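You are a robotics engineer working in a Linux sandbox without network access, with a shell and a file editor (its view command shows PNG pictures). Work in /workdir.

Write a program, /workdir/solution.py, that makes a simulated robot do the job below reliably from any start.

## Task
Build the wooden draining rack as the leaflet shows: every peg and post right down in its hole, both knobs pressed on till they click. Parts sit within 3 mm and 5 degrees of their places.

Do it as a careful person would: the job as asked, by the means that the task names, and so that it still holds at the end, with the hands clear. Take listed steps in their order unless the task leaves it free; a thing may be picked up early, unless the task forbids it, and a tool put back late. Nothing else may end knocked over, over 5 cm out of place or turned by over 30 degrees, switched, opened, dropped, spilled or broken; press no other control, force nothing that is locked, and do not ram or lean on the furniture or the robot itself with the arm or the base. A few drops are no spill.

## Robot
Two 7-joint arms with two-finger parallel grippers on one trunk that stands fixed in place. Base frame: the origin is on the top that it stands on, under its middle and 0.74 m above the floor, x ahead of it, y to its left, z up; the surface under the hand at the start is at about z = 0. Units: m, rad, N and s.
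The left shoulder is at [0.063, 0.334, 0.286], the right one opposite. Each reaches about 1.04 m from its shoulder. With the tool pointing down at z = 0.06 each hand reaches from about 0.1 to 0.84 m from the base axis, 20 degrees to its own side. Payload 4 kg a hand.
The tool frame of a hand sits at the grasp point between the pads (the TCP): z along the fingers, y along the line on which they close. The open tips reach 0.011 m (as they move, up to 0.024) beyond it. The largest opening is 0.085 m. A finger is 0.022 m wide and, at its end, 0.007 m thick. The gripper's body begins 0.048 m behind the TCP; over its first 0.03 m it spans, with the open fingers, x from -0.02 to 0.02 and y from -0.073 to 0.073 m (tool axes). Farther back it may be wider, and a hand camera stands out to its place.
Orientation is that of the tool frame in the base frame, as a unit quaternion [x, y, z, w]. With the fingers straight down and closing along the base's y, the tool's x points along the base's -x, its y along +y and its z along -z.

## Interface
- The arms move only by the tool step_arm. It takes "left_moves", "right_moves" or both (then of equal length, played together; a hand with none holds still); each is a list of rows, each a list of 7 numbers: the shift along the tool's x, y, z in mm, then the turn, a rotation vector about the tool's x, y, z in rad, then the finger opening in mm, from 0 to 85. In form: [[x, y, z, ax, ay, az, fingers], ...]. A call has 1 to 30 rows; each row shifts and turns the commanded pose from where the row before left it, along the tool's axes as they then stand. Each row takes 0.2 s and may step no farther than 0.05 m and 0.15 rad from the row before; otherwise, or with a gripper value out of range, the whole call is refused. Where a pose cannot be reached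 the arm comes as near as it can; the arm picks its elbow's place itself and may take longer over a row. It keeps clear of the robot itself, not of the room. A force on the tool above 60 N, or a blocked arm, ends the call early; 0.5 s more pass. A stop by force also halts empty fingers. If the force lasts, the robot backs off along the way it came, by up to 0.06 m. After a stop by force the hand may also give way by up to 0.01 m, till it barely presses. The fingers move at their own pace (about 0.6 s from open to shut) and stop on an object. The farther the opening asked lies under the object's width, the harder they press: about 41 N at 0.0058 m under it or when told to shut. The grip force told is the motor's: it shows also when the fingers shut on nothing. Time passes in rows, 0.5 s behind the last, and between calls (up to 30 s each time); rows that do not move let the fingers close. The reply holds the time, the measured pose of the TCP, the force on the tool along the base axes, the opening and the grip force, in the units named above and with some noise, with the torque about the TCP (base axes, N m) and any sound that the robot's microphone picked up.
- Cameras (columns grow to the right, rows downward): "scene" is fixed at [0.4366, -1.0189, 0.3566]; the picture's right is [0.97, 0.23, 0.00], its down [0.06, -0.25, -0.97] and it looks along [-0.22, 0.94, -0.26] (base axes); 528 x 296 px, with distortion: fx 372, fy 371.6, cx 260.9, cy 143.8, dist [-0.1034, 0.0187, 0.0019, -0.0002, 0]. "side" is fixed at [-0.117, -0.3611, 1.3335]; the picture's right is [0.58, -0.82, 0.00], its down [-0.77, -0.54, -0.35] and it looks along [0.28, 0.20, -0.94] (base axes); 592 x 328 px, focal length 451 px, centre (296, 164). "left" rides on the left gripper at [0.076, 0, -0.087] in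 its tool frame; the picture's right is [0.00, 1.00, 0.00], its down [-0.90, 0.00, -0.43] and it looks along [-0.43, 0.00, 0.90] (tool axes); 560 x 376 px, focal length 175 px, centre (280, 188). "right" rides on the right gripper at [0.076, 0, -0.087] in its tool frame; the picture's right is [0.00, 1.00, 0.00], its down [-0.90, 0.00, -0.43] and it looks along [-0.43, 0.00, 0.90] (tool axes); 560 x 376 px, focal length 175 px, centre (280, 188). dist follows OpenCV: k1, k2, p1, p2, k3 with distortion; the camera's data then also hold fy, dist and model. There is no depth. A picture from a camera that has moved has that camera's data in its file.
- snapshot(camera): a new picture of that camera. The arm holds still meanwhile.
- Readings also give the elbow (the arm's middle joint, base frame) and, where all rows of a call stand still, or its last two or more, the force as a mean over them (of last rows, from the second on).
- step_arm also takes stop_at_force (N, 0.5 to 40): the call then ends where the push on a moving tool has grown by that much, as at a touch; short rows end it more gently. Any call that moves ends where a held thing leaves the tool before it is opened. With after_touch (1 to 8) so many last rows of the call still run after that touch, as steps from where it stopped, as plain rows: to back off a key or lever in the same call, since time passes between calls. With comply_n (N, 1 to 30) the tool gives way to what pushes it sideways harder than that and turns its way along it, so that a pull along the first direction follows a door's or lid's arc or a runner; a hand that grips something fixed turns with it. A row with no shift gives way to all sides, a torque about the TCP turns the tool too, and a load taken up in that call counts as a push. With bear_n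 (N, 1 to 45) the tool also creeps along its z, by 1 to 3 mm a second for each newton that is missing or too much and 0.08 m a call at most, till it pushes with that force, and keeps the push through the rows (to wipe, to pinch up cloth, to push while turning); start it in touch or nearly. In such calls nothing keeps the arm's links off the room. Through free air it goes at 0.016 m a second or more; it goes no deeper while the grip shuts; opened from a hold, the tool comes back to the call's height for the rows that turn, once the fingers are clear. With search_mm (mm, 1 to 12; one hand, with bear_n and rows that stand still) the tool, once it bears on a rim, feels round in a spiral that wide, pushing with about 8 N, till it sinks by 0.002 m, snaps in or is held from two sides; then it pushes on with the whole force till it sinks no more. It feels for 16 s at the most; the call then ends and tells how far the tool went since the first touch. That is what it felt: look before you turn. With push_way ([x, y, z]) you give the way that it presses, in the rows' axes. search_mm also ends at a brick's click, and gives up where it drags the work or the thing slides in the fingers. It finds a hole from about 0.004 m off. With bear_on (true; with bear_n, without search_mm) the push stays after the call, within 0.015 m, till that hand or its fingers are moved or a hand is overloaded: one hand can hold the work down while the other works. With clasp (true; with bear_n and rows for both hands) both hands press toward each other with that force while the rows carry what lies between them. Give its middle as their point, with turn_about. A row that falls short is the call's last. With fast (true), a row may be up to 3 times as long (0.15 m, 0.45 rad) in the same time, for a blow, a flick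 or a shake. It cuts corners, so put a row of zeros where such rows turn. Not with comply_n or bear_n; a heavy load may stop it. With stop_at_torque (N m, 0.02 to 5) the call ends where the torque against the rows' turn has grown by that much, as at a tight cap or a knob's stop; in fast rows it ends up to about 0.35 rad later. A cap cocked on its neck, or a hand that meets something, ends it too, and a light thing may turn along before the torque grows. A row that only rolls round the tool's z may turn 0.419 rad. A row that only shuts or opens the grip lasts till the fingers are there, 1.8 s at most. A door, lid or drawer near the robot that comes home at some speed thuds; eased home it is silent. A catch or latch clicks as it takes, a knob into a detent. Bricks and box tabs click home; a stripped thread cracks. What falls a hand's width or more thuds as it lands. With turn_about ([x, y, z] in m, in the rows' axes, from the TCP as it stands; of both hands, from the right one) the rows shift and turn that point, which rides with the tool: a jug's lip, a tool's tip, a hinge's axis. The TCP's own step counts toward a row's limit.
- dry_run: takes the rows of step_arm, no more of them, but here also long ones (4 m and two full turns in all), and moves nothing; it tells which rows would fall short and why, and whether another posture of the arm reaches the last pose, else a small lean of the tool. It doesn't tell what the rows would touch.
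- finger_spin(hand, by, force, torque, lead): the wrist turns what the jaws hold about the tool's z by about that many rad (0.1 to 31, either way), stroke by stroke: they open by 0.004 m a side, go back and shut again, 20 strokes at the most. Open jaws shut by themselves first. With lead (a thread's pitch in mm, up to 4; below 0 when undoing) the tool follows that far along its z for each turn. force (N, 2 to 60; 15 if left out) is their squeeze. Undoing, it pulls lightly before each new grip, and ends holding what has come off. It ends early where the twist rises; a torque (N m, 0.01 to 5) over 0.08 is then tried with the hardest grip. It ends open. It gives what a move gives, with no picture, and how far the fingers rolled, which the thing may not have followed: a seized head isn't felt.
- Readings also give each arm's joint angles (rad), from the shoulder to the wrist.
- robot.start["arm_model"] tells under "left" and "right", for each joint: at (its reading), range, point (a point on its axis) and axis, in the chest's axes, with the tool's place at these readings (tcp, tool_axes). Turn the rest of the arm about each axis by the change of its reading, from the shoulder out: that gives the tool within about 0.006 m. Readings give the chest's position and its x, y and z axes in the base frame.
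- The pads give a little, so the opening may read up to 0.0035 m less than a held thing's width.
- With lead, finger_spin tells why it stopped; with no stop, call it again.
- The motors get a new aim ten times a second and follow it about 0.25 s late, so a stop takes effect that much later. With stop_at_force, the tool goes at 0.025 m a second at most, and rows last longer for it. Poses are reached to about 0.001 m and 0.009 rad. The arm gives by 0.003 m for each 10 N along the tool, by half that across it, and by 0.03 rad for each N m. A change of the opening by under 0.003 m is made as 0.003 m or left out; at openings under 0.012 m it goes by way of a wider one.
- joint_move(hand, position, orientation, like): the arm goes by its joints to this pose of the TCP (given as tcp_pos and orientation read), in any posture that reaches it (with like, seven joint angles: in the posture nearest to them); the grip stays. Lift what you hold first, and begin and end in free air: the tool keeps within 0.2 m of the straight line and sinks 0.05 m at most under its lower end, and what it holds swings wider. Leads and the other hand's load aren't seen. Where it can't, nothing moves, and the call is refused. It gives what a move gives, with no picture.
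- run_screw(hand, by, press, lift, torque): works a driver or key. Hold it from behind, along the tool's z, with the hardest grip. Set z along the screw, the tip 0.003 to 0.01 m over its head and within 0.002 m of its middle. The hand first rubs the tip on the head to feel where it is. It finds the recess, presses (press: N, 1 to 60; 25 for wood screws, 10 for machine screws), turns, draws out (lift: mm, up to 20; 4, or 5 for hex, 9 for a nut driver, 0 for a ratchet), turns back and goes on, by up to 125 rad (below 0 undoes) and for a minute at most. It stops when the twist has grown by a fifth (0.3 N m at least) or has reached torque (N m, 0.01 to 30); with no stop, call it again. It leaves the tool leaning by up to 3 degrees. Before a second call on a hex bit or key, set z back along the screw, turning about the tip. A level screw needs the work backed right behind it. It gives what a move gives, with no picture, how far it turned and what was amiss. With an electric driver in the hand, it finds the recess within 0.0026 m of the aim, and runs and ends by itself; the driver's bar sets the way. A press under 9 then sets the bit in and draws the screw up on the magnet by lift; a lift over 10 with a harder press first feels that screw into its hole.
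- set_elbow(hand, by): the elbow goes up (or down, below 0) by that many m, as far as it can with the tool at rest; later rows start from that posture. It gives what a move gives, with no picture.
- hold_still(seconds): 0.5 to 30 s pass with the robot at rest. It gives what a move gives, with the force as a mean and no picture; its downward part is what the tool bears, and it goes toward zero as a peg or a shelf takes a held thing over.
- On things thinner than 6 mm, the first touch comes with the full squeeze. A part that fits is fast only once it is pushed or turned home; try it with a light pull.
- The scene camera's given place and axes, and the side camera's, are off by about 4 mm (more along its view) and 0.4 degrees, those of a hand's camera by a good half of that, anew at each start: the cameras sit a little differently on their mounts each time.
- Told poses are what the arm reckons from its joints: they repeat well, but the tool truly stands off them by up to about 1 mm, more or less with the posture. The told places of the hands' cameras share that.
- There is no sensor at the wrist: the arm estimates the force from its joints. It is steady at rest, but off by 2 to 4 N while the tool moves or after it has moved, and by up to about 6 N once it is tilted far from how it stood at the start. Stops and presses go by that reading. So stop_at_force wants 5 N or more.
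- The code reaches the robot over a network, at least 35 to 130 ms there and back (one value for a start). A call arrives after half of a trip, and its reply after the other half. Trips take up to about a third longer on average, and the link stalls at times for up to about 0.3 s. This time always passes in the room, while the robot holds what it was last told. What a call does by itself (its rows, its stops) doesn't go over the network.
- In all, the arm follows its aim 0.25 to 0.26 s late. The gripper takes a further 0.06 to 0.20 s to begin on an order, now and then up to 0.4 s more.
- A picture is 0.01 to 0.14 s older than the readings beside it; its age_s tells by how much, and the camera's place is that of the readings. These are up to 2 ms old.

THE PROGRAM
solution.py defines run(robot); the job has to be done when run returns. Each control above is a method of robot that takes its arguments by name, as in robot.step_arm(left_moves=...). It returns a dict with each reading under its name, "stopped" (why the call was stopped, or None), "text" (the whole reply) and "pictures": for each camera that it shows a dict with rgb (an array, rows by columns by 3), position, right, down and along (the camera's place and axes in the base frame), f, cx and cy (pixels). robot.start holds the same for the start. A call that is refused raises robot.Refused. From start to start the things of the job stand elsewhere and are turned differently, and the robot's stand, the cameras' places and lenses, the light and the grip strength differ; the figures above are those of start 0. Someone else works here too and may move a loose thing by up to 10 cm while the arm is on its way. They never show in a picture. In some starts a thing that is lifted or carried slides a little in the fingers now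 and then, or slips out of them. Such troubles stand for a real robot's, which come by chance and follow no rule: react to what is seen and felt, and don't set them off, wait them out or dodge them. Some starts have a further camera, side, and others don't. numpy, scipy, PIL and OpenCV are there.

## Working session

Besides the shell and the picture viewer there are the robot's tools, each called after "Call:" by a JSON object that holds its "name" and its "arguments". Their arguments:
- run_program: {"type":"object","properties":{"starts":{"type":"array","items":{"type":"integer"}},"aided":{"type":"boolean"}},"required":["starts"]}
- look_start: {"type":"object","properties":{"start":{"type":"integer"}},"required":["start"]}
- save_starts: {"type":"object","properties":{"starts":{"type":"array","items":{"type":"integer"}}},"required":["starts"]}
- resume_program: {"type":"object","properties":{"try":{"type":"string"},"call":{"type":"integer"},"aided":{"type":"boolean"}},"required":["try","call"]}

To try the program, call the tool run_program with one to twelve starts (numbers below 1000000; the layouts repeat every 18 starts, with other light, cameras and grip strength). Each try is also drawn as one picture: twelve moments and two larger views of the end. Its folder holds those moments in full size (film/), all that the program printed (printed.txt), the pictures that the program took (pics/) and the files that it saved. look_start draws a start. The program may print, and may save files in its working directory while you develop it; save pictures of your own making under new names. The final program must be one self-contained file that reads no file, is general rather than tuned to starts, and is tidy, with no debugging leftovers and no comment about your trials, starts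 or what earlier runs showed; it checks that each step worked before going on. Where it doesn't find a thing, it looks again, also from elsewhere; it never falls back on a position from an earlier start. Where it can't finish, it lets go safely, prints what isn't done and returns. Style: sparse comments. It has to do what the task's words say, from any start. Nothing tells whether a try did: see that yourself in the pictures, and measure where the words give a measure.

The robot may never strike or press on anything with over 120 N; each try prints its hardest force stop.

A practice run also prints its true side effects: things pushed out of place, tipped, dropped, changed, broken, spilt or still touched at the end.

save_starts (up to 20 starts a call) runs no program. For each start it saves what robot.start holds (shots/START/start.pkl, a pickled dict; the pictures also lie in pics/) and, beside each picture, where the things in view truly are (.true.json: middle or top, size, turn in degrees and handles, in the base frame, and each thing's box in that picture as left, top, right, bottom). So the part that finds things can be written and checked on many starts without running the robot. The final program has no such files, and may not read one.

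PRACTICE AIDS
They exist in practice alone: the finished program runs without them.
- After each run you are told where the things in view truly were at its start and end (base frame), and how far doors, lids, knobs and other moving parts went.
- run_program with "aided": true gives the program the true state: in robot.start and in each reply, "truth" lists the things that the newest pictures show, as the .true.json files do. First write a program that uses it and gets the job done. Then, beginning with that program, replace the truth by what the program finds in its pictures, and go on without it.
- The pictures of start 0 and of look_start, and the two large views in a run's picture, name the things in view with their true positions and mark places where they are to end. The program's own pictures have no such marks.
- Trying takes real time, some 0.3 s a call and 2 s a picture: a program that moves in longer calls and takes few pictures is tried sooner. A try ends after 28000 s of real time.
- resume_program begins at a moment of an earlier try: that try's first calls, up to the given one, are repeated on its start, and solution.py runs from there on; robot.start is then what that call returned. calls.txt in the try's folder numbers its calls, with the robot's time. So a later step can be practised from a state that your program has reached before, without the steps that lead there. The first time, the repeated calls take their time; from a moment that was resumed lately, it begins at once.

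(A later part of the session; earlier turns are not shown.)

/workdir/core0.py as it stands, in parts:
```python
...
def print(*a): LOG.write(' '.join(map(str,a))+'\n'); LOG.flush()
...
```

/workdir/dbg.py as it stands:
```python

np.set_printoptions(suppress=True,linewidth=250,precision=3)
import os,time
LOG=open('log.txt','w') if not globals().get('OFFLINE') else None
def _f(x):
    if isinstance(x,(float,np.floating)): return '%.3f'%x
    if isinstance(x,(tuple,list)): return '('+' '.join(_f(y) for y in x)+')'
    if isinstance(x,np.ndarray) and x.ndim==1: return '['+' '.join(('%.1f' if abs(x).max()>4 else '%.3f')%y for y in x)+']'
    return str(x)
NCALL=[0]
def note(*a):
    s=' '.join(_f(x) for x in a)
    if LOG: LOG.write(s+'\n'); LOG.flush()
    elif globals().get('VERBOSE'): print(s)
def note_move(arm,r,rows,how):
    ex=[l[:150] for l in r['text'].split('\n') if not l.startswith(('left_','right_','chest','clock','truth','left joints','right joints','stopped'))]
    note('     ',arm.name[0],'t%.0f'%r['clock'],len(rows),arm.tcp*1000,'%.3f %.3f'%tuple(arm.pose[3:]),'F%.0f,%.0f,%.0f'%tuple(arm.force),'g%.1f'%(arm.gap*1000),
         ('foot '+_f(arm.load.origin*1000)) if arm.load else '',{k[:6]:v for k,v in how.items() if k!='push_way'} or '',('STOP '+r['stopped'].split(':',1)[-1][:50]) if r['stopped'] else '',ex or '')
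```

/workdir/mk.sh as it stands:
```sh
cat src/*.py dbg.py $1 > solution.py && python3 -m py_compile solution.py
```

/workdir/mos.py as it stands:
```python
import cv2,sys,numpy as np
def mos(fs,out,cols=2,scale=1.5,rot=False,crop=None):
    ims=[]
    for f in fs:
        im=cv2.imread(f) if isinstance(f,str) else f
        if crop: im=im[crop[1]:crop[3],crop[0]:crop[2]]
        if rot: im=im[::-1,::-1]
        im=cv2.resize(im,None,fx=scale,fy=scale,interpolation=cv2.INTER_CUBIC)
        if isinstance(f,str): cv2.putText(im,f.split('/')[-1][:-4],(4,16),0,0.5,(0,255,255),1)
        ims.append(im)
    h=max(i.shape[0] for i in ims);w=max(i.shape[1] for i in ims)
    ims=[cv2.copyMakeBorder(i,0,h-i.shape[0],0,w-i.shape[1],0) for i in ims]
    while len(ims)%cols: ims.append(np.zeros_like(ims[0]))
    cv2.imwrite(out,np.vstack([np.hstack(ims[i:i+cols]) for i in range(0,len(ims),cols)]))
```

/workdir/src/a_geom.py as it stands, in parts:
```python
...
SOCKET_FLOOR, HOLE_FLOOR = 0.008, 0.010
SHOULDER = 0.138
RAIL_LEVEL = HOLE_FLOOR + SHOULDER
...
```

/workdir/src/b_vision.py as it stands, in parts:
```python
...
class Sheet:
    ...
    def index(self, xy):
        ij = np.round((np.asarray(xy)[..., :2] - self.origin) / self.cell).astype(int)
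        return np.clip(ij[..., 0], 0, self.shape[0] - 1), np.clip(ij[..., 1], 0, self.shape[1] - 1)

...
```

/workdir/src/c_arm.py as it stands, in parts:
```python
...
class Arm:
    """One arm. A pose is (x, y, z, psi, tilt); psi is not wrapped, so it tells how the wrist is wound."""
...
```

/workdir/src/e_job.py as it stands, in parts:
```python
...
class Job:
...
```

```bash
cd /workdir && grep -E "RESULT|gauge|check|rail |swing|cal |heard|click|sound" runs/009_start22/log.txt | grep -v "find\|plan" | cut -c1-190
```

```text
cal left [-0.611 -1.313 -1.056 -1.066 -0.639 0.248] [0.239 -0.025 -1.360] 0.149
cal right [-1.703 0.298 0.858 -3.241 2.971 0.954] [0.237 -0.023 -1.358] 0.161
   gauge [0.599 0.008 -0.000] 1.000 head [0.8 -4.6 0.0] 0.350
RESULT post 0 [0.221 -0.646 0.102]
   check [0.002 -0.002 0.000] 1.000
   gauge [-0.178 1.672 -0.000] 1.000 head [-0.7 -4.5 0.0] 0.317
   gauge [-0.070 -0.217 0.000] 1.000 head [2.484 0.179 0.000] 0.177
RESULT post 0 [-0.619 -0.999 0.106]
   check [0.002 -0.003 0.000] 1.000
   sight rail [0.656 -1.208 -0.931] 0.706
   rail [0.941 0.276 -3.193] 0.763
   swing 4.589
   swing -0.973
   swing -3.986
RESULT rail [1.240 -1.126 -2.919]
   gauge [2.013 0.428 0.000] 0.623 head [2.355 0.054 0.000] 0.598
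RESULT knob [0.291 -0.568 -2.199]
      l t215 6 [265.0 106.9 184.1] -0.829 0.144 F-0,3,29 g22.8 foot [265.3 109.1 156.6] {'bear_n': 30}  (heard: snap)
RESULT press [2.4 -1.9 -5.4]
   gauge [0.959 0.814 0.000] 0.652 head [1.509 0.158 0.000] 0.563
RESULT knob [0.290 -1.735 -1.904]
      l t241 6 [318.0 -144.8 183.0] -1.079 -0.017 F-0,4,30 g23.5 foot [319.0 -143.8 156.7] {'bear_n': 30}  (heard: snap)
RESULT press [2.3 -4.5 -5.3]
   gauge [1.276 0.324 0.000] 1.000 head [9.0 1.0 0.0] 0.059
   gauge [0.234 0.326 0.000] 1.000 head [4.6 1.1 0.0] 0.000
RESULT peg 0 [-0.217 0.034 -0.087]
   check [-0.001 -0.000 -0.000] 1.000
   gauge [1.669 0.873 -0.000] 1.000 head [-1.637 -0.512 0.000] 0.000
   gauge [-0.304 -0.017 0.000] 1.000 head [-2.815 -0.919 0.000] 0.000
   gauge [0.330 -0.373 0.000] 1.000 head [-2.915 -0.628 0.000] 0.000
RESULT peg 0 [-0.182 -0.023 -0.183]
   check [-0.001 -0.000 0.000] 1.000
   gauge [1.051 0.834 -0.000] 1.000 head [-1.310 -0.157 0.000] 0.122
   gauge [-0.032 -0.502 0.000] 1.000 head [-2.739 0.027 0.000] 0.103
RESULT peg 0 [-0.243 -0.250 0.002]
   check [-0.000 -0.000 0.000] 1.000
   gauge [4.9 2.0 -0.0] 1.000 head [9.0 2.2 0.0] 0.130
   gauge [-0.186 -0.269 0.000] 1.000 head [5.3 1.4 0.0] 0.125
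RESULT peg 0 [-0.613 -0.427 0.096]
   check [-0.000 -0.000 0.000] 1.000
   gauge [-1.501 1.510 -0.000] 1.000 head [0.648 0.294 0.000] 0.000
   gauge [-0.519 0.476 -0.000] 1.000 head [0.864 -0.214 0.000] 0.000
RESULT peg 0 [-0.327 0.287 -0.010]
   check [-0.003 0.001 0.000] 1.000
   gauge [-0.920 0.920 -0.000] 1.000 head [0.477 -0.317 0.000] 0.133
   gauge [-0.295 -0.459 -0.000] 0.688 head [1.543 -2.892 0.000] 0.134
RESULT peg 0 [-0.1 -0.3 19.9]
RESULT search [1.3 -6.0 -0.7]
   check [-0.001 0.001 -0.000] 1.000
   gauge [-2.260 2.192 0.000] 0.914 head [0.628 -0.598 0.000] 0.000
   gauge [-0.348 0.567 0.000] 0.935 head [1.317 -2.371 0.000] 0.000
RESULT peg 0 [-0.216 0.576 0.300]
   check [-0.001 0.002 0.000] 0.774
   gauge [-1.530 1.030 0.000] 0.957 head [-2.8 4.3 0.0] 0.000
   gauge [-0.263 0.777 0.000] 1.000 head [0.749 -1.194 0.000] 0.000
RESULT peg 0 [-0.143 0.375 -0.495]
   check [-0.001 0.002 0.000] 0.719
   gauge [-2.667 1.330 0.000] 0.990 head [-5.8 3.0 0.0] 0.402
   gauge [-1.245 0.172 0.000] 1.000 head [-5.1 1.9 0.0] 0.328
   gauge [0.592 -0.245 -0.000] 0.982 head [-3.388 1.817 0.000] 0.384
RESULT pot 0 [-0.953 -1.374 0.417]
   check [0.003 -0.001 0.000] 1.000
```

View /workdir/runs/009_start22/film.png

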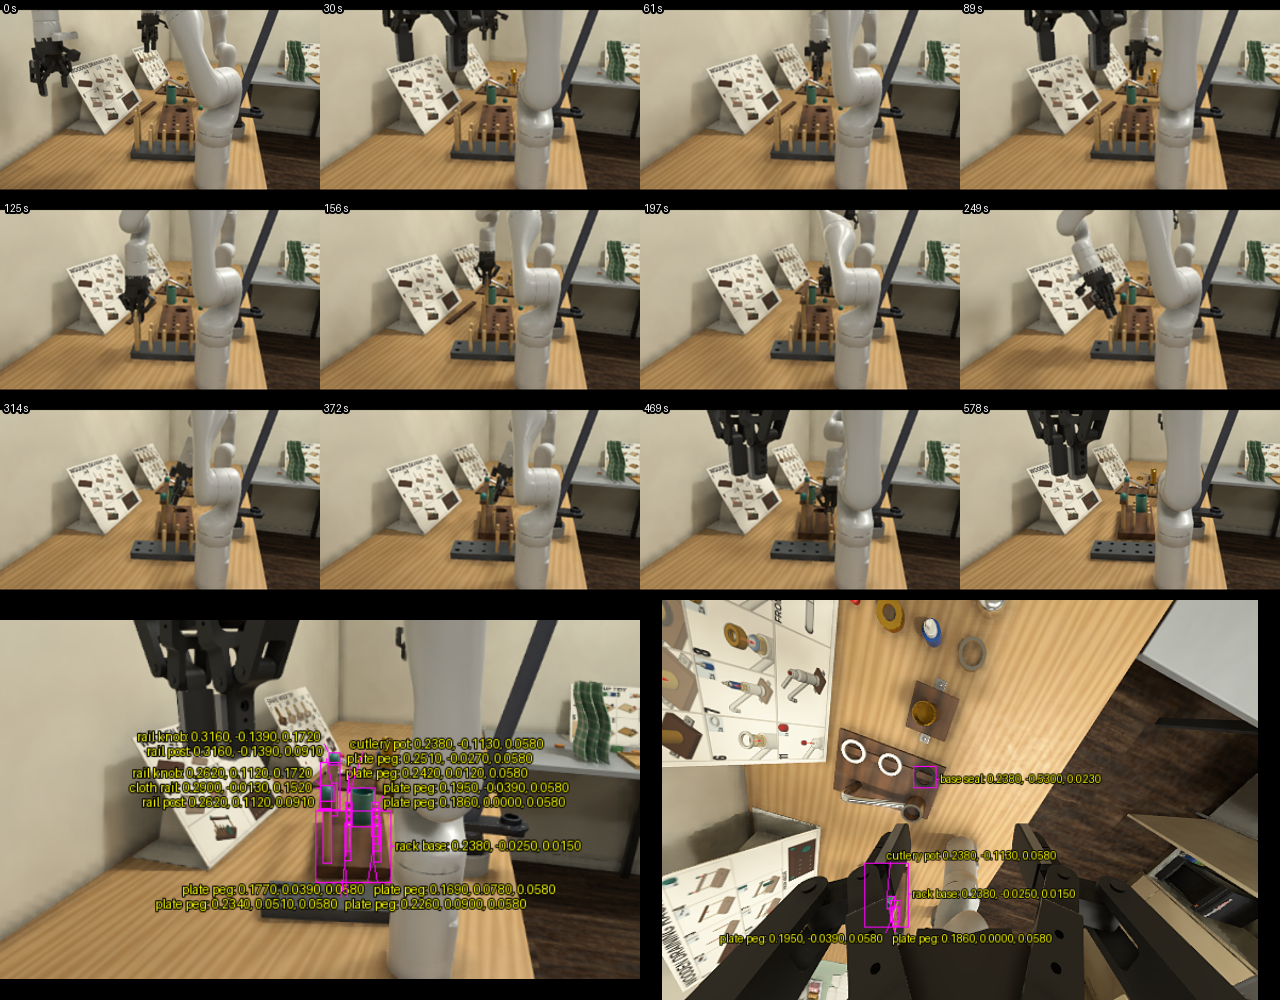

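```bash
cd /workdir && sed -i 's/^SHOULDER = 0.138/SHOULDER = 0.135/' src/a_geom.py && cat >> dbg.py <<'EOF'
_look=Arm.look
def _look2(self):
    v=_look(self); NCALL[0]+=1; v.n=NCALL[0]
    note('    look#%d'%NCALL[0],self.name[0])
    if LOG and 'JOB' in globals():
        import pickle
        B=JOB[0].bench
        with open('state.pkl','ab') as f: pickle.dump(dict(n=NCALL[0],arm=self.name,gap=self.gap,mount=self.mount,load=B.parts.index(self.load) if self.load else None,parts=[(p.origin,p.axes) for p in B.parts]),f)
    return v
Arm.look=_look2
_init=Job.__init__
def _init2(self,robot):
    _init(self,robot); globals()['JOB']=[self]
Job.__init__=_init2
EOF
python3 - <<'EOF'
import glob
from mos import mos
fs=sorted(glob.glob('/workdir/runs/009_start22/pics/*t.png'))[2:]
print(len(fs))
mos([fs[i] for i in (21,22,23,25,27,28,31,32,34)],'/workdir/viz/a.png',3,1.7,crop=(110,0,450,300))
EOF
sed -n '/plan knob/,/plan peg/p' runs/009_start22/log.txt | cut -c1-170 | tail -22
```

```text
73
      l t223 18 [154.2 -223.0 70.2] -0.004 0.002 F1,2,0 g41.5    
   dry left 8 every row is in reach
   sight knob [1.577 -1.574 -0.000] 0.953
      l t224 1 [155.5 -224.5 70.6] 0.006 0.000 F1,1,-1 g41.5    
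      l t227 2 [156.3 -224.4 26.0] 0.006 -0.000 F3,2,0 g41.5  {'stop_a': 8}  
      l t228 2 [156.2 -224.5 26.3] 0.006 0.000 F3,2,0 g23.5    
      l t229 3 [156.0 -224.6 52.5] 0.006 0.000 F1,1,-1 g23.5 foot [155.4 -224.6 26.2]   
   dry left 7 every row is in reach
      l t233 15 [316.2 -139.9 218.6] -1.075 -0.002 F-0,1,-1 g23.5 foot [316.0 -139.4 192.3]   
   sight base [-0.1 -0.4 6.1] 0.756
   gauge [0.959 0.814 0.000] 0.652 head [1.509 0.158 0.000] 0.563
      l t235 1 [315.4 -140.6 199.7] -1.079 0.001 F3,1,1 g23.5 foot [316.1 -139.2 173.4] {'stop_a': 10}  
      l t236 1 [316.4 -140.5 201.0] -1.079 -0.002 F2,1,-1 g23.5 foot [317.1 -139.2 174.7] {'stop_a': 10}  
      l t236 1 [316.5 -140.4 199.8] -1.079 0.001 F2,2,0 g23.5 foot [317.2 -139.0 173.5] {'stop_a': 10}  
      l t237 1 [315.3 -141.4 199.9] -1.079 0.001 F2,2,-0 g23.5 foot [316.0 -140.0 173.6] {'stop_a': 10}  
      l t239 7 [316.2 -142.3 186.4] -1.079 -0.006 F-0,2,9 g23.5 foot [317.0 -141.1 160.1] {'stop_a': 10}  
RESULT knob [0.290 -1.735 -1.904]
      l t241 6 [318.0 -144.8 183.0] -1.079 -0.017 F-0,4,30 g23.5 foot [319.0 -143.8 156.7] {'bear_n': 30}  (heard: snap)
RESULT press [2.3 -4.5 -5.3]
      l t243 2 [317.6 -144.0 183.5] -1.078 -0.015 F2,1,0 g37.9    
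      l t244 2 [315.9 -141.3 213.8] -1.077 -0.002 F2,3,-2 g37.9    
plan peg (4.237 l 0.450) (4.277 l 0.450) (4.956 l 0.300)
```

View /workdir/viz/a.png

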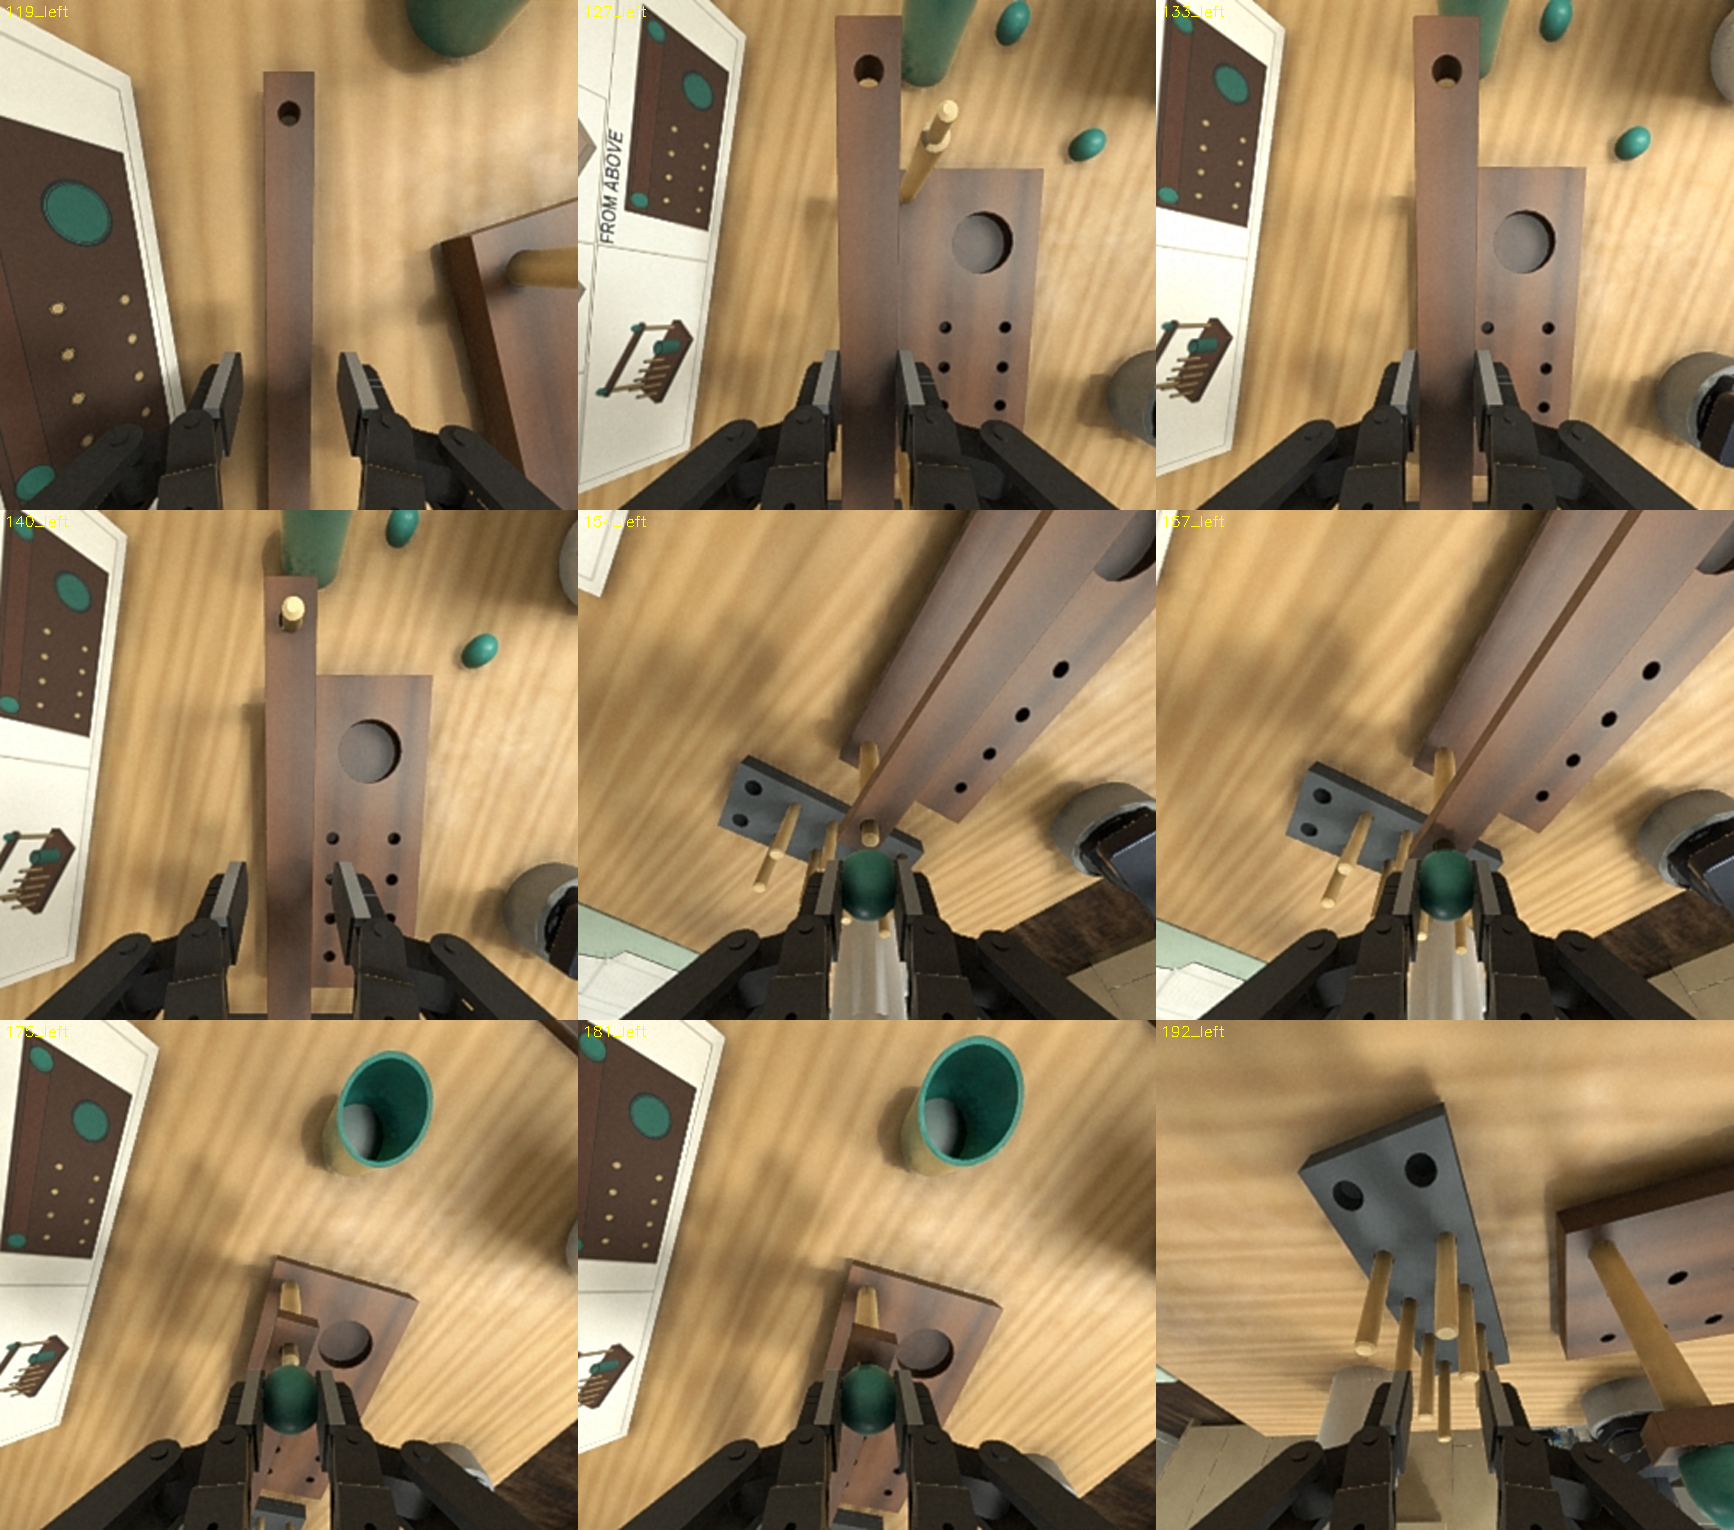

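```bash
cd /workdir && sh mk.sh
```

```text
(no output)
```

Call:
{"name": "run_program", "arguments": {"starts": [18,19,23,24,25,30]}}

```text
start 18: the program ran to its end; ended at 500 s after 367 calls; force stops 0; side effects: none; picture: runs/010_start18/film.png
truly, at the start (base frame, m): rack base middle [0.276, -0.2, 0.015], turned -68.0 degrees; plate peg middle [0.143, 0.074, 0.056], turned -106.0 degrees; plate peg middle [0.155, 0.118, 0.056], turned -106.0 degrees; plate peg middle [0.186, 0.062, 0.056], turned -106.0 degrees; plate peg middle [0.198, 0.106, 0.056], turned -106.0 degrees; plate peg middle [0.23, 0.05, 0.056], turned -106.0 degrees; plate peg middle [0.242, 0.094, 0.056], turned -106.0 degrees; plate peg middle [0.273, 0.038, 0.056], turned -106.0 degrees; plate peg middle [0.285, 0.082, 0.056], turned -106.0 degrees; rail post middle [0.316, 0.026, 0.089], turned -106.0 degrees; rail post middle [0.329, 0.07, 0.089], turned -106.0 degrees; cloth rail middle [0.446, -0.182, 0.007], turned 85.0 degrees; cutlery pot middle [0.342, -0.429, 0.048], turned -92.0 degrees; rail knob middle [0.132, -0.431, 0.013], turned -11.0 degrees; rail knob middle [0.13, -0.506, 0.013], turned -84.0 degrees; rack leaflet middle [0.588, -0.194, 0.133], turned -91.0 degrees
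truly, at the end (base frame, m): rack base middle [0.276, -0.2, 0.015], turned -68.0 degrees; plate peg middle [0.22, -0.185, 0.058], turned -94.0 degrees; plate peg middle [0.236, -0.222, 0.058], turned -147.0 degrees; plate peg middle [0.191, -0.111, 0.058], turned -171.0 degrees; plate peg middle [0.206, -0.148, 0.058], turned 173.0 degrees; plate peg middle [0.274, -0.163, 0.058], turned 138.0 degrees; plate peg middle [0.289, -0.2, 0.058], turned 120.0 degrees; plate peg middle [0.244, -0.089, 0.058], turned 104.0 degrees; plate peg middle [0.259, -0.126, 0.058], turned 117.0 degrees; rail post middle [0.276, -0.062, 0.091], turned -107.0 degrees; rail post middle [0.373, -0.299, 0.091], turned -93.0 degrees; cloth rail middle [0.325, -0.181, 0.152], turned 112.0 degrees; cutlery pot middle [0.29, -0.287, 0.058], turned -172.0 degrees; rail knob middle [0.373, -0.299, 0.172], turned -18.0 degrees; rail knob middle [0.276, -0.062, 0.173], turned 100.0 degrees; swivel spout middle [0.361, -0.59, 0.057], turned 180.0 degrees
truly, parts that move: white pizza box lid flap turns from 90 (shut) to 0 (open) degrees: 0 at the start, 0 to 0 on the way, 0 at the end

start 19: the program ran to its end; ended at 540 s after 397 calls; force stops 0; side effects: none; picture: runs/010_start19/film.png
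truly, at the start (base frame, m): rack base middle [0.323, -0.09, 0.015], turned -90.0 degrees; plate peg middle [0.233, 0.148, 0.056], turned -69.0 degrees; plate peg middle [0.217, 0.19, 0.056], turned -69.0 degrees; plate peg middle [0.275, 0.164, 0.056], turned -69.0 degrees; plate peg middle [0.259, 0.206, 0.056], turned -69.0 degrees; plate peg middle [0.317, 0.18, 0.056], turned -69.0 degrees; plate peg middle [0.301, 0.222, 0.056], turned -69.0 degrees; plate peg middle [0.359, 0.196, 0.056], turned -69.0 degrees; plate peg middle [0.343, 0.238, 0.056], turned -69.0 degrees; rail post middle [0.402, 0.212, 0.089], turned -69.0 degrees; rail post middle [0.385, 0.254, 0.089], turned -69.0 degrees; cloth rail middle [0.127, -0.064, 0.007], turned -99.0 degrees; cutlery pot middle [0.407, -0.29, 0.048], turned -175.0 degrees; rail knob middle [0.215, -0.272, 0.013], turned 31.0 degrees; rail knob middle [0.207, -0.394, 0.013], turned 158.0 degrees; rack leaflet middle [0.599, -0.065, 0.133], turned -89.0 degrees
truly, at the end (base frame, m): rack base middle [0.323, -0.09, 0.015], turned -90.0 degrees; plate peg middle [0.277, -0.055, 0.058], turned -116.0 degrees; plate peg middle [0.277, -0.095, 0.058], turned -136.0 degrees; plate peg middle [0.277, 0.025, 0.058], turned 154.0 degrees; plate peg middle [0.277, -0.015, 0.058], turned 170.0 degrees; plate peg middle [0.335, -0.055, 0.058], turned 141.0 degrees; plate peg middle [0.335, -0.095, 0.058], turned 93.0 degrees; plate peg middle [0.335, 0.025, 0.058], turned 135.0 degrees; plate peg middle [0.335, -0.015, 0.058], turned 93.0 degrees; rail post middle [0.375, 0.039, 0.091], turned 54.0 degrees; rail post middle [0.375, -0.218, 0.091], turned 83.0 degrees; cloth rail middle [0.376, -0.09, 0.152], turned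 -90.0 degrees; cutlery pot middle [0.304, -0.176, 0.058], turned 14.0 degrees; rail knob middle [0.375, -0.218, 0.172], turned 93.0 degrees; rail knob middle [0.375, 0.039, 0.172], turned -166.0 degrees; base seal middle [0.288, -0.58, 0.023], turned -90.0 degrees
truly, parts that move: white pizza box right lid wing turns from 90 (shut) to 0 (open) degrees: 0 at the start, 0 to 0 on the way, 0 at the end

start 23: the program ran to its end; ended at 254 s after 183 calls; force stops 0; side effects: none; picture: runs/010_start23/film.png
truly, at the start (base frame, m): rack base middle [0.203, -0.006, 0.015], turned -90.0 degrees; plate peg middle [0.129, 0.218, 0.056], turned -96.0 degrees; plate peg middle [0.134, 0.263, 0.056], turned -96.0 degrees; plate peg middle [0.174, 0.213, 0.056], turned -96.0 degrees; plate peg middle [0.179, 0.258, 0.056], turned -96.0 degrees; plate peg middle [0.219, 0.209, 0.056], turned -96.0 degrees; plate peg middle [0.223, 0.253, 0.056], turned -96.0 degrees; plate peg middle [0.264, 0.204, 0.056], turned -96.0 degrees; plate peg middle [0.268, 0.249, 0.056], turned -96.0 degrees; rail post middle [0.308, 0.199, 0.089], turned -96.0 degrees; rail post middle [0.313, 0.244, 0.089], turned -96.0 degrees; cloth rail middle [0.368, -0.065, 0.007], turned 84.0 degrees; cutlery pot middle [0.019, -0.094, 0.048], turned 105.0 degrees; rail knob middle [0.237, -0.241, 0.013], turned 124.0 degrees; rail knob middle [0.018, -0.241, 0.013], turned -47.0 degrees; rack leaflet middle [0.537, 0.01, 0.133], turned -90.0 degrees
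truly, at the end (base frame, m): rack base middle [0.203, -0.006, 0.015], turned -90.0 degrees; plate peg middle [0.129, 0.218, 0.056], turned -96.0 degrees; plate peg middle [0.134, 0.263, 0.056], turned -96.0 degrees; plate peg middle [0.174, 0.213, 0.056], turned -96.0 degrees; plate peg middle [0.179, 0.258, 0.056], turned -96.0 degrees; plate peg middle [0.219, 0.208, 0.056], turned -96.0 degrees; plate peg middle [0.224, 0.253, 0.056], turned -96.0 degrees; plate peg middle [0.264, 0.204, 0.056], turned -96.0 degrees; plate peg middle [0.268, 0.248, 0.056], turned -96.0 degrees; rail post middle [0.255, 0.123, 0.091], turned -90.0 degrees; rail post middle [0.255, -0.134, 0.091], turned 122.0 degrees; cloth rail middle [0.256, -0.005, 0.152], turned 90.0 degrees; cutlery pot middle [0.019, -0.094, 0.048], turned 105.0 degrees; rail knob middle [0.255, 0.123, 0.173], turned 160.0 degrees; rail knob middle [0.255, -0.134, 0.172], turned 86.0 degrees; swivel spout middle [0.262, -0.39, 0.057], turned -180.0 degrees
Not done: no hand can bring the peg to its place

start 24: the program ran to its end; ended at 536 s after 385 calls; force stops 0; side effects: none; picture: runs/010_start24/film.png
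truly, at the start (base frame, m): rack base middle [0.244, -0.076, 0.015], turned -156.0 degrees; plate peg middle [0.265, 0.197, 0.056], turned -117.0 degrees; plate peg middle [0.286, 0.237, 0.056], turned -117.0 degrees; plate peg middle [0.305, 0.176, 0.056], turned -117.0 degrees; plate peg middle [0.326, 0.216, 0.056], turned -117.0 degrees; plate peg middle [0.345, 0.156, 0.056], turned -117.0 degrees; plate peg middle [0.366, 0.196, 0.056], turned -117.0 degrees; plate peg middle [0.385, 0.135, 0.056], turned -117.0 degrees; plate peg middle [0.406, 0.175, 0.056], turned -117.0 degrees; rail post middle [0.425, 0.114, 0.089], turned -117.0 degrees; rail post middle [0.446, 0.154, 0.089], turned -117.0 degrees; cloth rail middle [0.489, -0.081, 0.007], turned 92.0 degrees; cutlery pot middle [0.339, -0.273, 0.048], turned -109.0 degrees; rail knob middle [0.261, -0.361, 0.013], turned -137.0 degrees; rail knob middle [0.197, -0.401, 0.013], turned -143.0 degrees; rack leaflet middle [0.627, -0.119, 0.133], turned -89.0 degrees
truly, at the end (base frame, m): rack base middle [0.244, -0.076, 0.015], turned -156.0 degrees; plate peg middle [0.256, -0.02, 0.058], turned -157.0 degrees; plate peg middle [0.22, -0.037, 0.058], turned 76.0 degrees; plate peg middle [0.329, 0.013, 0.058], turned 17.0 degrees; plate peg middle [0.293, -0.003, 0.058], turned 73.0 degrees; plate peg middle [0.281, -0.073, 0.058], turned 62.0 degrees; plate peg middle [0.244, -0.089, 0.058], turned 19.0 degrees; plate peg middle [0.353, -0.04, 0.058], turned 50.0 degrees; plate peg middle [0.317, -0.056, 0.058], turned 5.0 degrees; rail post middle [0.382, -0.071, 0.091], turned -124.0 degrees; rail post middle [0.149, -0.176, 0.091], turned -173.0 degrees; cloth rail middle [0.265, -0.124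, 0.152], turned -156.0 degrees; cutlery pot middle [0.158, -0.094, 0.058], turned -26.0 degrees; rail knob middle [0.149, -0.176, 0.172], turned 154.0 degrees; rail knob middle [0.382, -0.071, 0.172], turned -53.0 degrees; base seal middle [0.288, -0.58, 0.023], turned -90.0 degrees
truly, parts that move: white pizza box right lid wing turns from 90 (shut) to 0 (open) degrees: 0 at the start, 0 to 0 on the way, 0 at the end

start 25: the program ran to its end; ended at 221 s after 161 calls; force stops 0; side effects: none; picture: runs/010_start25/film.png
truly, at the start (base frame, m): rack base middle [0.142, -0.168, 0.015], turned 8.0 degrees; plate peg middle [0.173, 0.084, 0.056], turned -129.0 degrees; plate peg middle [0.202, 0.119, 0.056], turned -129.0 degrees; plate peg middle [0.208, 0.056, 0.056], turned -129.0 degrees; plate peg middle [0.236, 0.091, 0.056], turned -129.0 degrees; plate peg middle [0.243, 0.028, 0.056], turned -129.0 degrees; plate peg middle [0.271, 0.063, 0.056], turned -129.0 degrees; plate peg middle [0.278, 0.0, 0.056], turned -129.0 degrees; plate peg middle [0.306, 0.035, 0.056], turned -129.0 degrees; rail post middle [0.313, -0.029, 0.089], turned -129.0 degrees; rail post middle [0.341, 0.006, 0.089], turned -129.0 degrees; cloth rail middle [0.392, -0.242, 0.007], turned -83.0 degrees; cutlery pot middle [0.291, -0.407, 0.048], turned 179.0 degrees; rail knob middle [0.163, -0.293, 0.013], turned -88.0 degrees; rail knob middle [0.073, -0.42, 0.013], turned -2.0 degrees; swivel spout middle [0.312, -0.54, 0.057], turned -180.0 degrees
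truly, at the end (base frame, m): rack base middle [0.142, -0.168, 0.015], turned 8.0 degrees; plate peg middle [0.173, 0.084, 0.056], turned -129.0 degrees; plate peg middle [0.202, 0.119, 0.056], turned -129.0 degrees; plate peg middle [0.208, 0.056, 0.056], turned -129.0 degrees; plate peg middle [0.237, 0.091, 0.056], turned -129.0 degrees; plate peg middle [0.243, 0.028, 0.056], turned -129.0 degrees; plate peg middle [0.271, 0.063, 0.056], turned -129.0 degrees; plate peg middle [0.278, 0.0, 0.056], turned -129.0 degrees; plate peg middle [0.306, 0.035, 0.056], turned -129.0 degrees; rail post middle [0.008, -0.134, 0.091], turned -91.0 degrees; rail post middle [0.262, -0.099, 0.091], turned -140.0 degrees; cloth rail middle [0.134, -0.117, 0.152], turned 8.0 degrees; cutlery pot middle [0.291, -0.407, 0.048], turned 179.0 degrees; rail knob middle [0.163, -0.293, 0.013], turned -88.0 degrees; rail knob middle [0.073, -0.42, 0.013], turned -2.0 degrees; swivel spout middle [0.312, -0.54, 0.057], turned -180.0 degrees
Not done: no hand can bring the knob to its place

start 30: the program ran to its end; ended at 618 s after 408 calls; force stops 0; side effects: none; picture: runs/010_start30/film.png
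truly, at the start (base frame, m): rack base middle [0.246, 0.111, 0.015], turned 87.0 degrees; plate peg middle [0.18, 0.361, 0.056], turned -95.0 degrees; plate peg middle [0.183, 0.406, 0.056], turned -95.0 degrees; plate peg middle [0.224, 0.357, 0.056], turned -95.0 degrees; plate peg middle [0.228, 0.402, 0.056], turned -95.0 degrees; plate peg middle [0.269, 0.353, 0.056], turned -95.0 degrees; plate peg middle [0.273, 0.398, 0.056], turned -95.0 degrees; plate peg middle [0.314, 0.35, 0.056], turned -95.0 degrees; plate peg middle [0.318, 0.395, 0.056], turned -95.0 degrees; rail post middle [0.359, 0.346, 0.089], turned -95.0 degrees; rail post middle [0.363, 0.391, 0.089], turned -95.0 degrees; cloth rail middle [0.388, 0.155, 0.007], turned -91.0 degrees; cutlery pot middle [0.113, -0.102, 0.048], turned 136.0 degrees; rail knob middle [0.36, -0.136, 0.013], turned 40.0 degrees; rail knob middle [0.268, -0.204, 0.013], turned -104.0 degrees; rack leaflet middle [0.591, 0.18, 0.133], turned -91.0 degrees
truly, at the end (base frame, m): rack base middle [0.241, 0.112, 0.015], turned 88.0 degrees; plate peg middle [0.286, 0.076, 0.058], turned 24.0 degrees; plate peg middle [0.287, 0.117, 0.058], turned -55.0 degrees; plate peg middle [0.284, -0.004, 0.058], turned -105.0 degrees; plate peg middle [0.285, 0.036, 0.058], turned -42.0 degrees; plate peg middle [0.228, 0.078, 0.058], turned -47.0 degrees; plate peg middle [0.229, 0.117, 0.058], turned -99.0 degrees; plate peg middle [0.226, -0.002, 0.058], turned -70.0 degrees; plate peg middle [0.227, 0.038, 0.058], turned -109.0 degrees; rail post middle [0.186, -0.014, 0.091], turned -72.0 degrees; rail post middle [0.193, 0.242, 0.091], turned 90.0 degrees; cloth rail middle [0.189, 0.114, 0.152], turned -91.0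 degrees; cutlery pot middle [0.113, -0.102, 0.048], turned 136.0 degrees; rail knob middle [0.193, 0.242, 0.172], turned 81.0 degrees; rail knob middle [0.186, -0.014, 0.172], turned -94.0 degrees; rack leaflet middle [0.591, 0.18, 0.133], turned -91.0 degrees
Not done: no hand can bring the pot to its place
```

```bash
cd /workdir
for s in 23 25 30; do echo == $s; tail -32 runs/010_start$s/log.txt | grep -E "plan|dry" | cut -c1-210 | tail -6; done; grep -h "RESULT" runs/010*/log.txt | awk '{print $2}' | sort | uniq -c; grep -h -B1 "RESULT search" runs/010*/log.txt | grep -c snap; grep "RESULT" runs/010*/log.txt | grep -B1 search | cut -c10-; grep -c snap runs/010*/log.txt;  grep "RESULT rail" runs/010*/log.txt
```

```text
== 23
   dry right 17 right hand would fall short: row 10, 11, 12, 13, 14, 15, 16, 17 (row 10: the arm would meet the other arm; short by 0.009 m and 0.017 rad; no clear posture reaches the last pose from here)
   dry right 17 right hand would fall short: row 10, 11, 12, 13, 14, 15, 16, 17 (row 10: the arm would meet the other arm; short by 0.009 m and 0.017 rad; no clear posture reaches the last pose from here)
   dry right 16 right hand would fall short: row 10, 11, 12, 13, 14, 15, 16 (row 10: the arm would meet the other arm; short by 0.005 m and 0.0 rad; another posture of the arm reaches the last pose)
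   dry left 10 left hand would fall short: row 1, 2, 3, 4, 5, 6, 7, 8, 9, 10 (row 1: the arm would meet the robot's body; short by 0.146 m and 0.384 rad; another posture of the arm reaches the last pose)
   dry left 8 left hand would fall short: row 1, 2, 3, 4, 5, 6, 7, 8 (row 1: the arm would meet the robot's body; short by 0.145 m and 0.384 rad; another posture of the arm reaches the last pose)
   dry right 16 right hand would fall short: row 11, 12, 13, 14, 15 (row 11: the arm would meet the other arm; short by 0.102 m and 0.105 rad; no clear posture reaches the last pose from here; it does with the 
== 25
   dry left 8 every row is in reach
   dry left 8 every row is in reach
   dry left 16 left hand would fall short: row 4, 5, 6, 7, 8, 9, 10, 11, 12, 13, 14, 15, 16 (row 4: joint 6 at its end (1 is at the shoulder); short by 0.013 m and 0.017 rad; another posture of the arm reaches 
   dry left 3 every row is in reach
   dry left 5 every row is in reach
   dry left 15 left hand would fall short: row 4, 5, 6, 7, 8, 9, 10, 11, 12, 13, 14, 15 (row 4: joint 6 at its end (1 is at the shoulder); short by 0.006 m and 0.0 rad; another posture of the arm reaches the la
== 30
   dry left 13 left hand would fall short: row 3, 4, 5, 6, 7, 8, 9, 10, 11, 12, 13 (row 3: the arm would meet the other arm; short by 0.019 m and 0.227 rad; another posture of the arm reaches the last pose)
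   dry left 12 left hand would fall short: row 3, 4, 5, 6, 7, 8, 9, 10, 11, 12 (row 3: the arm would meet the other arm; short by 0.011 m and 0.122 rad; another posture of the arm reaches the last pose)
   dry right 7 right hand would fall short: row 1, 2, 3, 4, 5, 6, 7 (row 1: joint 6 at its end (1 is at the shoulder); short by 0.1 m and 0.262 rad; another posture of the arm reaches the last pose)
   dry left 10 left hand would fall short: row 1, 2, 3, 4, 5, 6, 7, 8, 9, 10 (row 1: the arm would meet the other arm; short by 0.555 m and 0.681 rad; no clear posture reaches the last pose from here)
   dry left 9 left hand would fall short: row 1, 2, 3, 4, 5, 6, 7, 8, 9 (row 1: the arm would meet the other arm; short by 0.561 m and 0.681 rad; no clear posture reaches the last pose from here)
   dry left 9 left hand would fall short: row 1, 2, 3, 4, 5, 6, 7, 8, 9 (row 1: the arm would meet the other arm; short by 0.56 m and 0.663 rad; no clear posture reaches the last pose from here)
     10 knob
     33 peg
     12 post
      3 pot
     10 press
      6 rail
      5 search
0
start18/log.txt:RESULT pot 0 [-1.0 -0.6 18.6]
start18/log.txt:RESULT search [-1.241 -1.557 -2.632]

start19/log.txt:RESULT pot 0 [0.4 -0.8 19.0]
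start19/log.txt:RESULT search [-0.250 -0.683 -1.103]

start30/log.txt:RESULT peg 0 [0.1 0.6 20.0]
start30/log.txt:RESULT search [0.9 0.5 19.5]
start30/log.txt:RESULT peg 1 [0.9 0.4 19.6]
start30/log.txt:RESULT search [6.2 -2.2 -0.6]

start30/log.txt:RESULT peg 0 [0.1 0.2 18.3]
start30/log.txt:RESULT search [-6.8 0.6 -0.5]
runs/010_start18/log.txt:1
runs/010_start19/log.txt:2
runs/010_start23/log.txt:1
runs/010_start24/log.txt:2
runs/010_start25/log.txt:0
runs/010_start30/log.txt:2
runs/010_start18/log.txt:RESULT rail [0.491 1.409 -0.191]
runs/010_start19/log.txt:RESULT rail [0.965 -1.551 -0.516]
runs/010_start23/log.txt:RESULT rail [1.468 -0.649 -0.962]
runs/010_start24/log.txt:RESULT rail [0.603 -1.001 -0.143]
runs/010_start25/log.txt:RESULT rail [-0.539 -0.752 -0.027]
runs/010_start30/log.txt:RESULT rail [-0.022 1.635 -0.048]
```

```bash
cd /workdir && sed -n '/plan knob/,$p' runs/010_start23/log.txt | grep -v "look#" | cut -c1-200 | sed -n '1,62p'
```

```text
plan knob (2.750 l 0.000) (2.770 l 0.000) (2.780 l 0.000)
   dry left 8 every row is in reach
   dry left 9 every row is in reach
      l t193 17 [236.2 -243.2 72.4] -1.375 -0.003 F-0,-1,0 g42.2    
   dry left 9 every row is in reach
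   sight knob [-1.041 1.419 0.000] 1.000
      l t194 1 [236.8 -240.6 72.8] -1.367 -0.002 F0,-2,0 g42.2    
      l t196 2 [235.9 -241.1 26.2] -1.367 -0.000 F-1,-0,2 g42.2  {'stop_a': 8}  
      l t198 2 [235.9 -241.2 26.5] -1.367 -0.000 F-1,0,2 g23.1    
      l t199 3 [235.6 -241.7 51.5] -1.367 -0.002 F-1,0,-2 g23.1 foot [235.6 -241.5 25.0]   
   dry left 8 every row is in reach
      l t204 20 [254.2 121.3 217.3] -0.823 0.002 F0,-1,-0 g23.1 foot [254.1 121.6 190.8]   
   sight base [-0.699 -0.231 -3.408] 0.780
   gauge [-0.357 0.638 0.000] 0.657 head [-0.090 -0.325 0.000] 0.642
      l t205 1 [254.5 120.0 200.1] -0.823 0.002 F-1,-0,1 g23.1 foot [254.0 120.9 173.6] {'stop_a': 10}  
      l t208 8 [255.6 119.2 186.4] -0.823 -0.001 F-0,-0,0 g23.1 foot [255.2 120.1 159.9] {'stop_a': 10} STOP  the force on the tool changed by as much as was a 
RESULT knob [1.342 -1.055 0.897]
      l t209 6 [257.7 117.9 182.3] -0.823 -0.007 F-1,1,31 g22.8 foot [257.3 118.5 155.8] {'bear_n': 30}  
RESULT press [3.385 -2.619 -3.209]
      l t211 2 [257.9 118.0 183.0] -0.823 -0.005 F1,-1,-0 g38.1    
      l t212 2 [254.9 119.7 217.9] -0.823 -0.001 F1,-1,-1 g38.1    
plan knob (4.420 l 0.300) (4.440 l 0.300) (4.440 l 0.300)
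   dry left 12 every row is in reach
   dry left 15 every row is in reach
      l t218 19 [143.1 -120.1 226.8] -2.927 0.210 F-0,-0,0 g42.2    
      l t222 18 [11.8 -241.1 72.6] -3.750 0.303 F1,0,-0 g42.2    
   dry left 16 left hand would fall short: row 6 (row 6: the arm would meet the other arm; short by 0.004 m and 0.017 rad; another posture of the arm reaches the last pose)
   dry left 7 every row is in reach
   dry left 7 every row is in reach
      l t225 13 [11.2 -242.3 71.2] -3.750 0.303 F0,1,0 g42.2    
   dry left 15 left hand would fall short: row 6 (row 6: the arm would meet the other arm; short by 0.007 m and 0.035 rad; another posture of the arm reaches the last pose)
   dry left 7 every row is in reach
   dry left 7 every row is in reach
      l t229 15 [12.1 -240.9 73.1] -4.054 0.298 F2,-0,-1 g42.2    
   dry left 15 every row is in reach
   sight knob [1.077 3.226 0.000] 0.947
      l t230 1 [12.8 -236.8 72.7] -4.045 0.305 F2,-1,-1 g42.2    
      l t232 2 [13.7 -237.4 28.7] -4.044 0.304 F1,-1,-1 g42.2  {'stop_a': 8}  
      l t234 2 [13.7 -237.2 28.4] -4.044 0.304 F2,-1,-1 g23.1    
      l t235 3 [13.8 -237.9 53.9] -4.042 0.304 F1,-0,-2 g23.1 foot [16.4 -241.2 25.5]   
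   dry left 12 every row is in reach
      l t241 29 [254.2 -140.9 217.1] -1.682 0.301 F-2,0,-0 g23.1 foot [254.5 -136.8 188.7]   
   sight base [0.063 -0.210 3.777] 0.925
   gauge [-0.549 1.697 0.000] 0.516 head [-3.503 1.333 0.000] 0.593
      l t243 1 [254.1 -140.0 202.8] -1.682 0.301 F0,0,1 g23.1 foot [253.8 -134.2 174.4] {'stop_a': 10}  
      l t243 1 [253.9 -140.7 201.9] -1.682 0.301 F-0,1,1 g23.1 foot [253.6 -134.9 173.5] {'stop_a': 10}  
      l t246 8 [254.1 -141.3 188.2] -1.682 0.301 F-0,0,2 g23.1 foot [253.9 -135.5 159.8] {'stop_a': 10} STOP  the force on the tool changed by as much as was a 
RESULT knob [0.180 -0.644 0.785]
      l t248 6 [255.1 -144.5 183.1] -1.682 0.289 F0,1,29 g23.1 foot [255.1 -139.1 154.6] {'bear_n': 30}  (heard: snap)
RESULT press [1.4 -4.2 -4.4]
      l t250 2 [255.0 -144.3 183.0] -1.682 0.289 F0,0,1 g37.7    
      l t251 2 [253.3 -141.4 214.1] -1.682 0.300 F0,-0,-1 g37.7    
plan peg (4.940 r 0.450) (5.729 l 0.300) (5.880 r 0.300)
      l t253 27 [253.7 -140.6 368.0] -1.683 0.300 F0,-0,-1 g37.7    (left hand out of reach, approached as far as the arm can: row 4 (row 4: joint 6 at its end (1 is at the shoulder); short by 0.006 m
   dry right 16 right hand would fall short: row 11, 12, 13, 14, 15 (row 11: the arm would meet the other arm; short by 0.097 m and 0.087 rad; no clear posture reaches the last pose from here)
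   dry left 10 left hand would fall short: row 1, 2, 3, 4, 5, 6, 7, 8, 9, 10 (row 1: the arm would meet the robot's body; short by 0.146 m and 0.384 rad; another posture of the arm reaches the last po
   dry right 15 right hand would fall short: row 11, 12, 13, 14, 15 (row 11: the arm would meet the other arm; short by 0.106 m and 0.105 rad; no clear posture reaches the last pose from here; it does
   dry right 16 right hand would fall short: row 11, 12, 13, 14, 15 (row 11: the arm would meet the other arm; short by 0.102 m and 0.105 rad; no clear posture reaches the last pose from here; it does
   dry right 15 right hand would fall short: row 11, 12, 13, 14, 15 (row 11: the arm would meet the other arm; short by 0.106 m and 0.105 rad; no clear posture reaches the last pose from here; it does
   dry right 16 right hand would fall short: row 11, 12, 13, 14, 15 (row 11: the arm would meet the other arm; short by 0.097 m and 0.087 rad; no clear posture reaches the last pose from here)
   dry right 17 right hand would fall short: row 10, 11, 12, 13, 14, 15, 16, 17 (row 10: the arm would meet the other arm; short by 0.009 m and 0.017 rad; no clear posture reaches the last pose from h
   dry right 17 right hand would fall short: row 10, 11, 12, 13, 14, 15, 16, 17 (row 10: the arm would meet the other arm; short by 0.009 m and 0.017 rad; no clear posture reaches the last pose from h
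```

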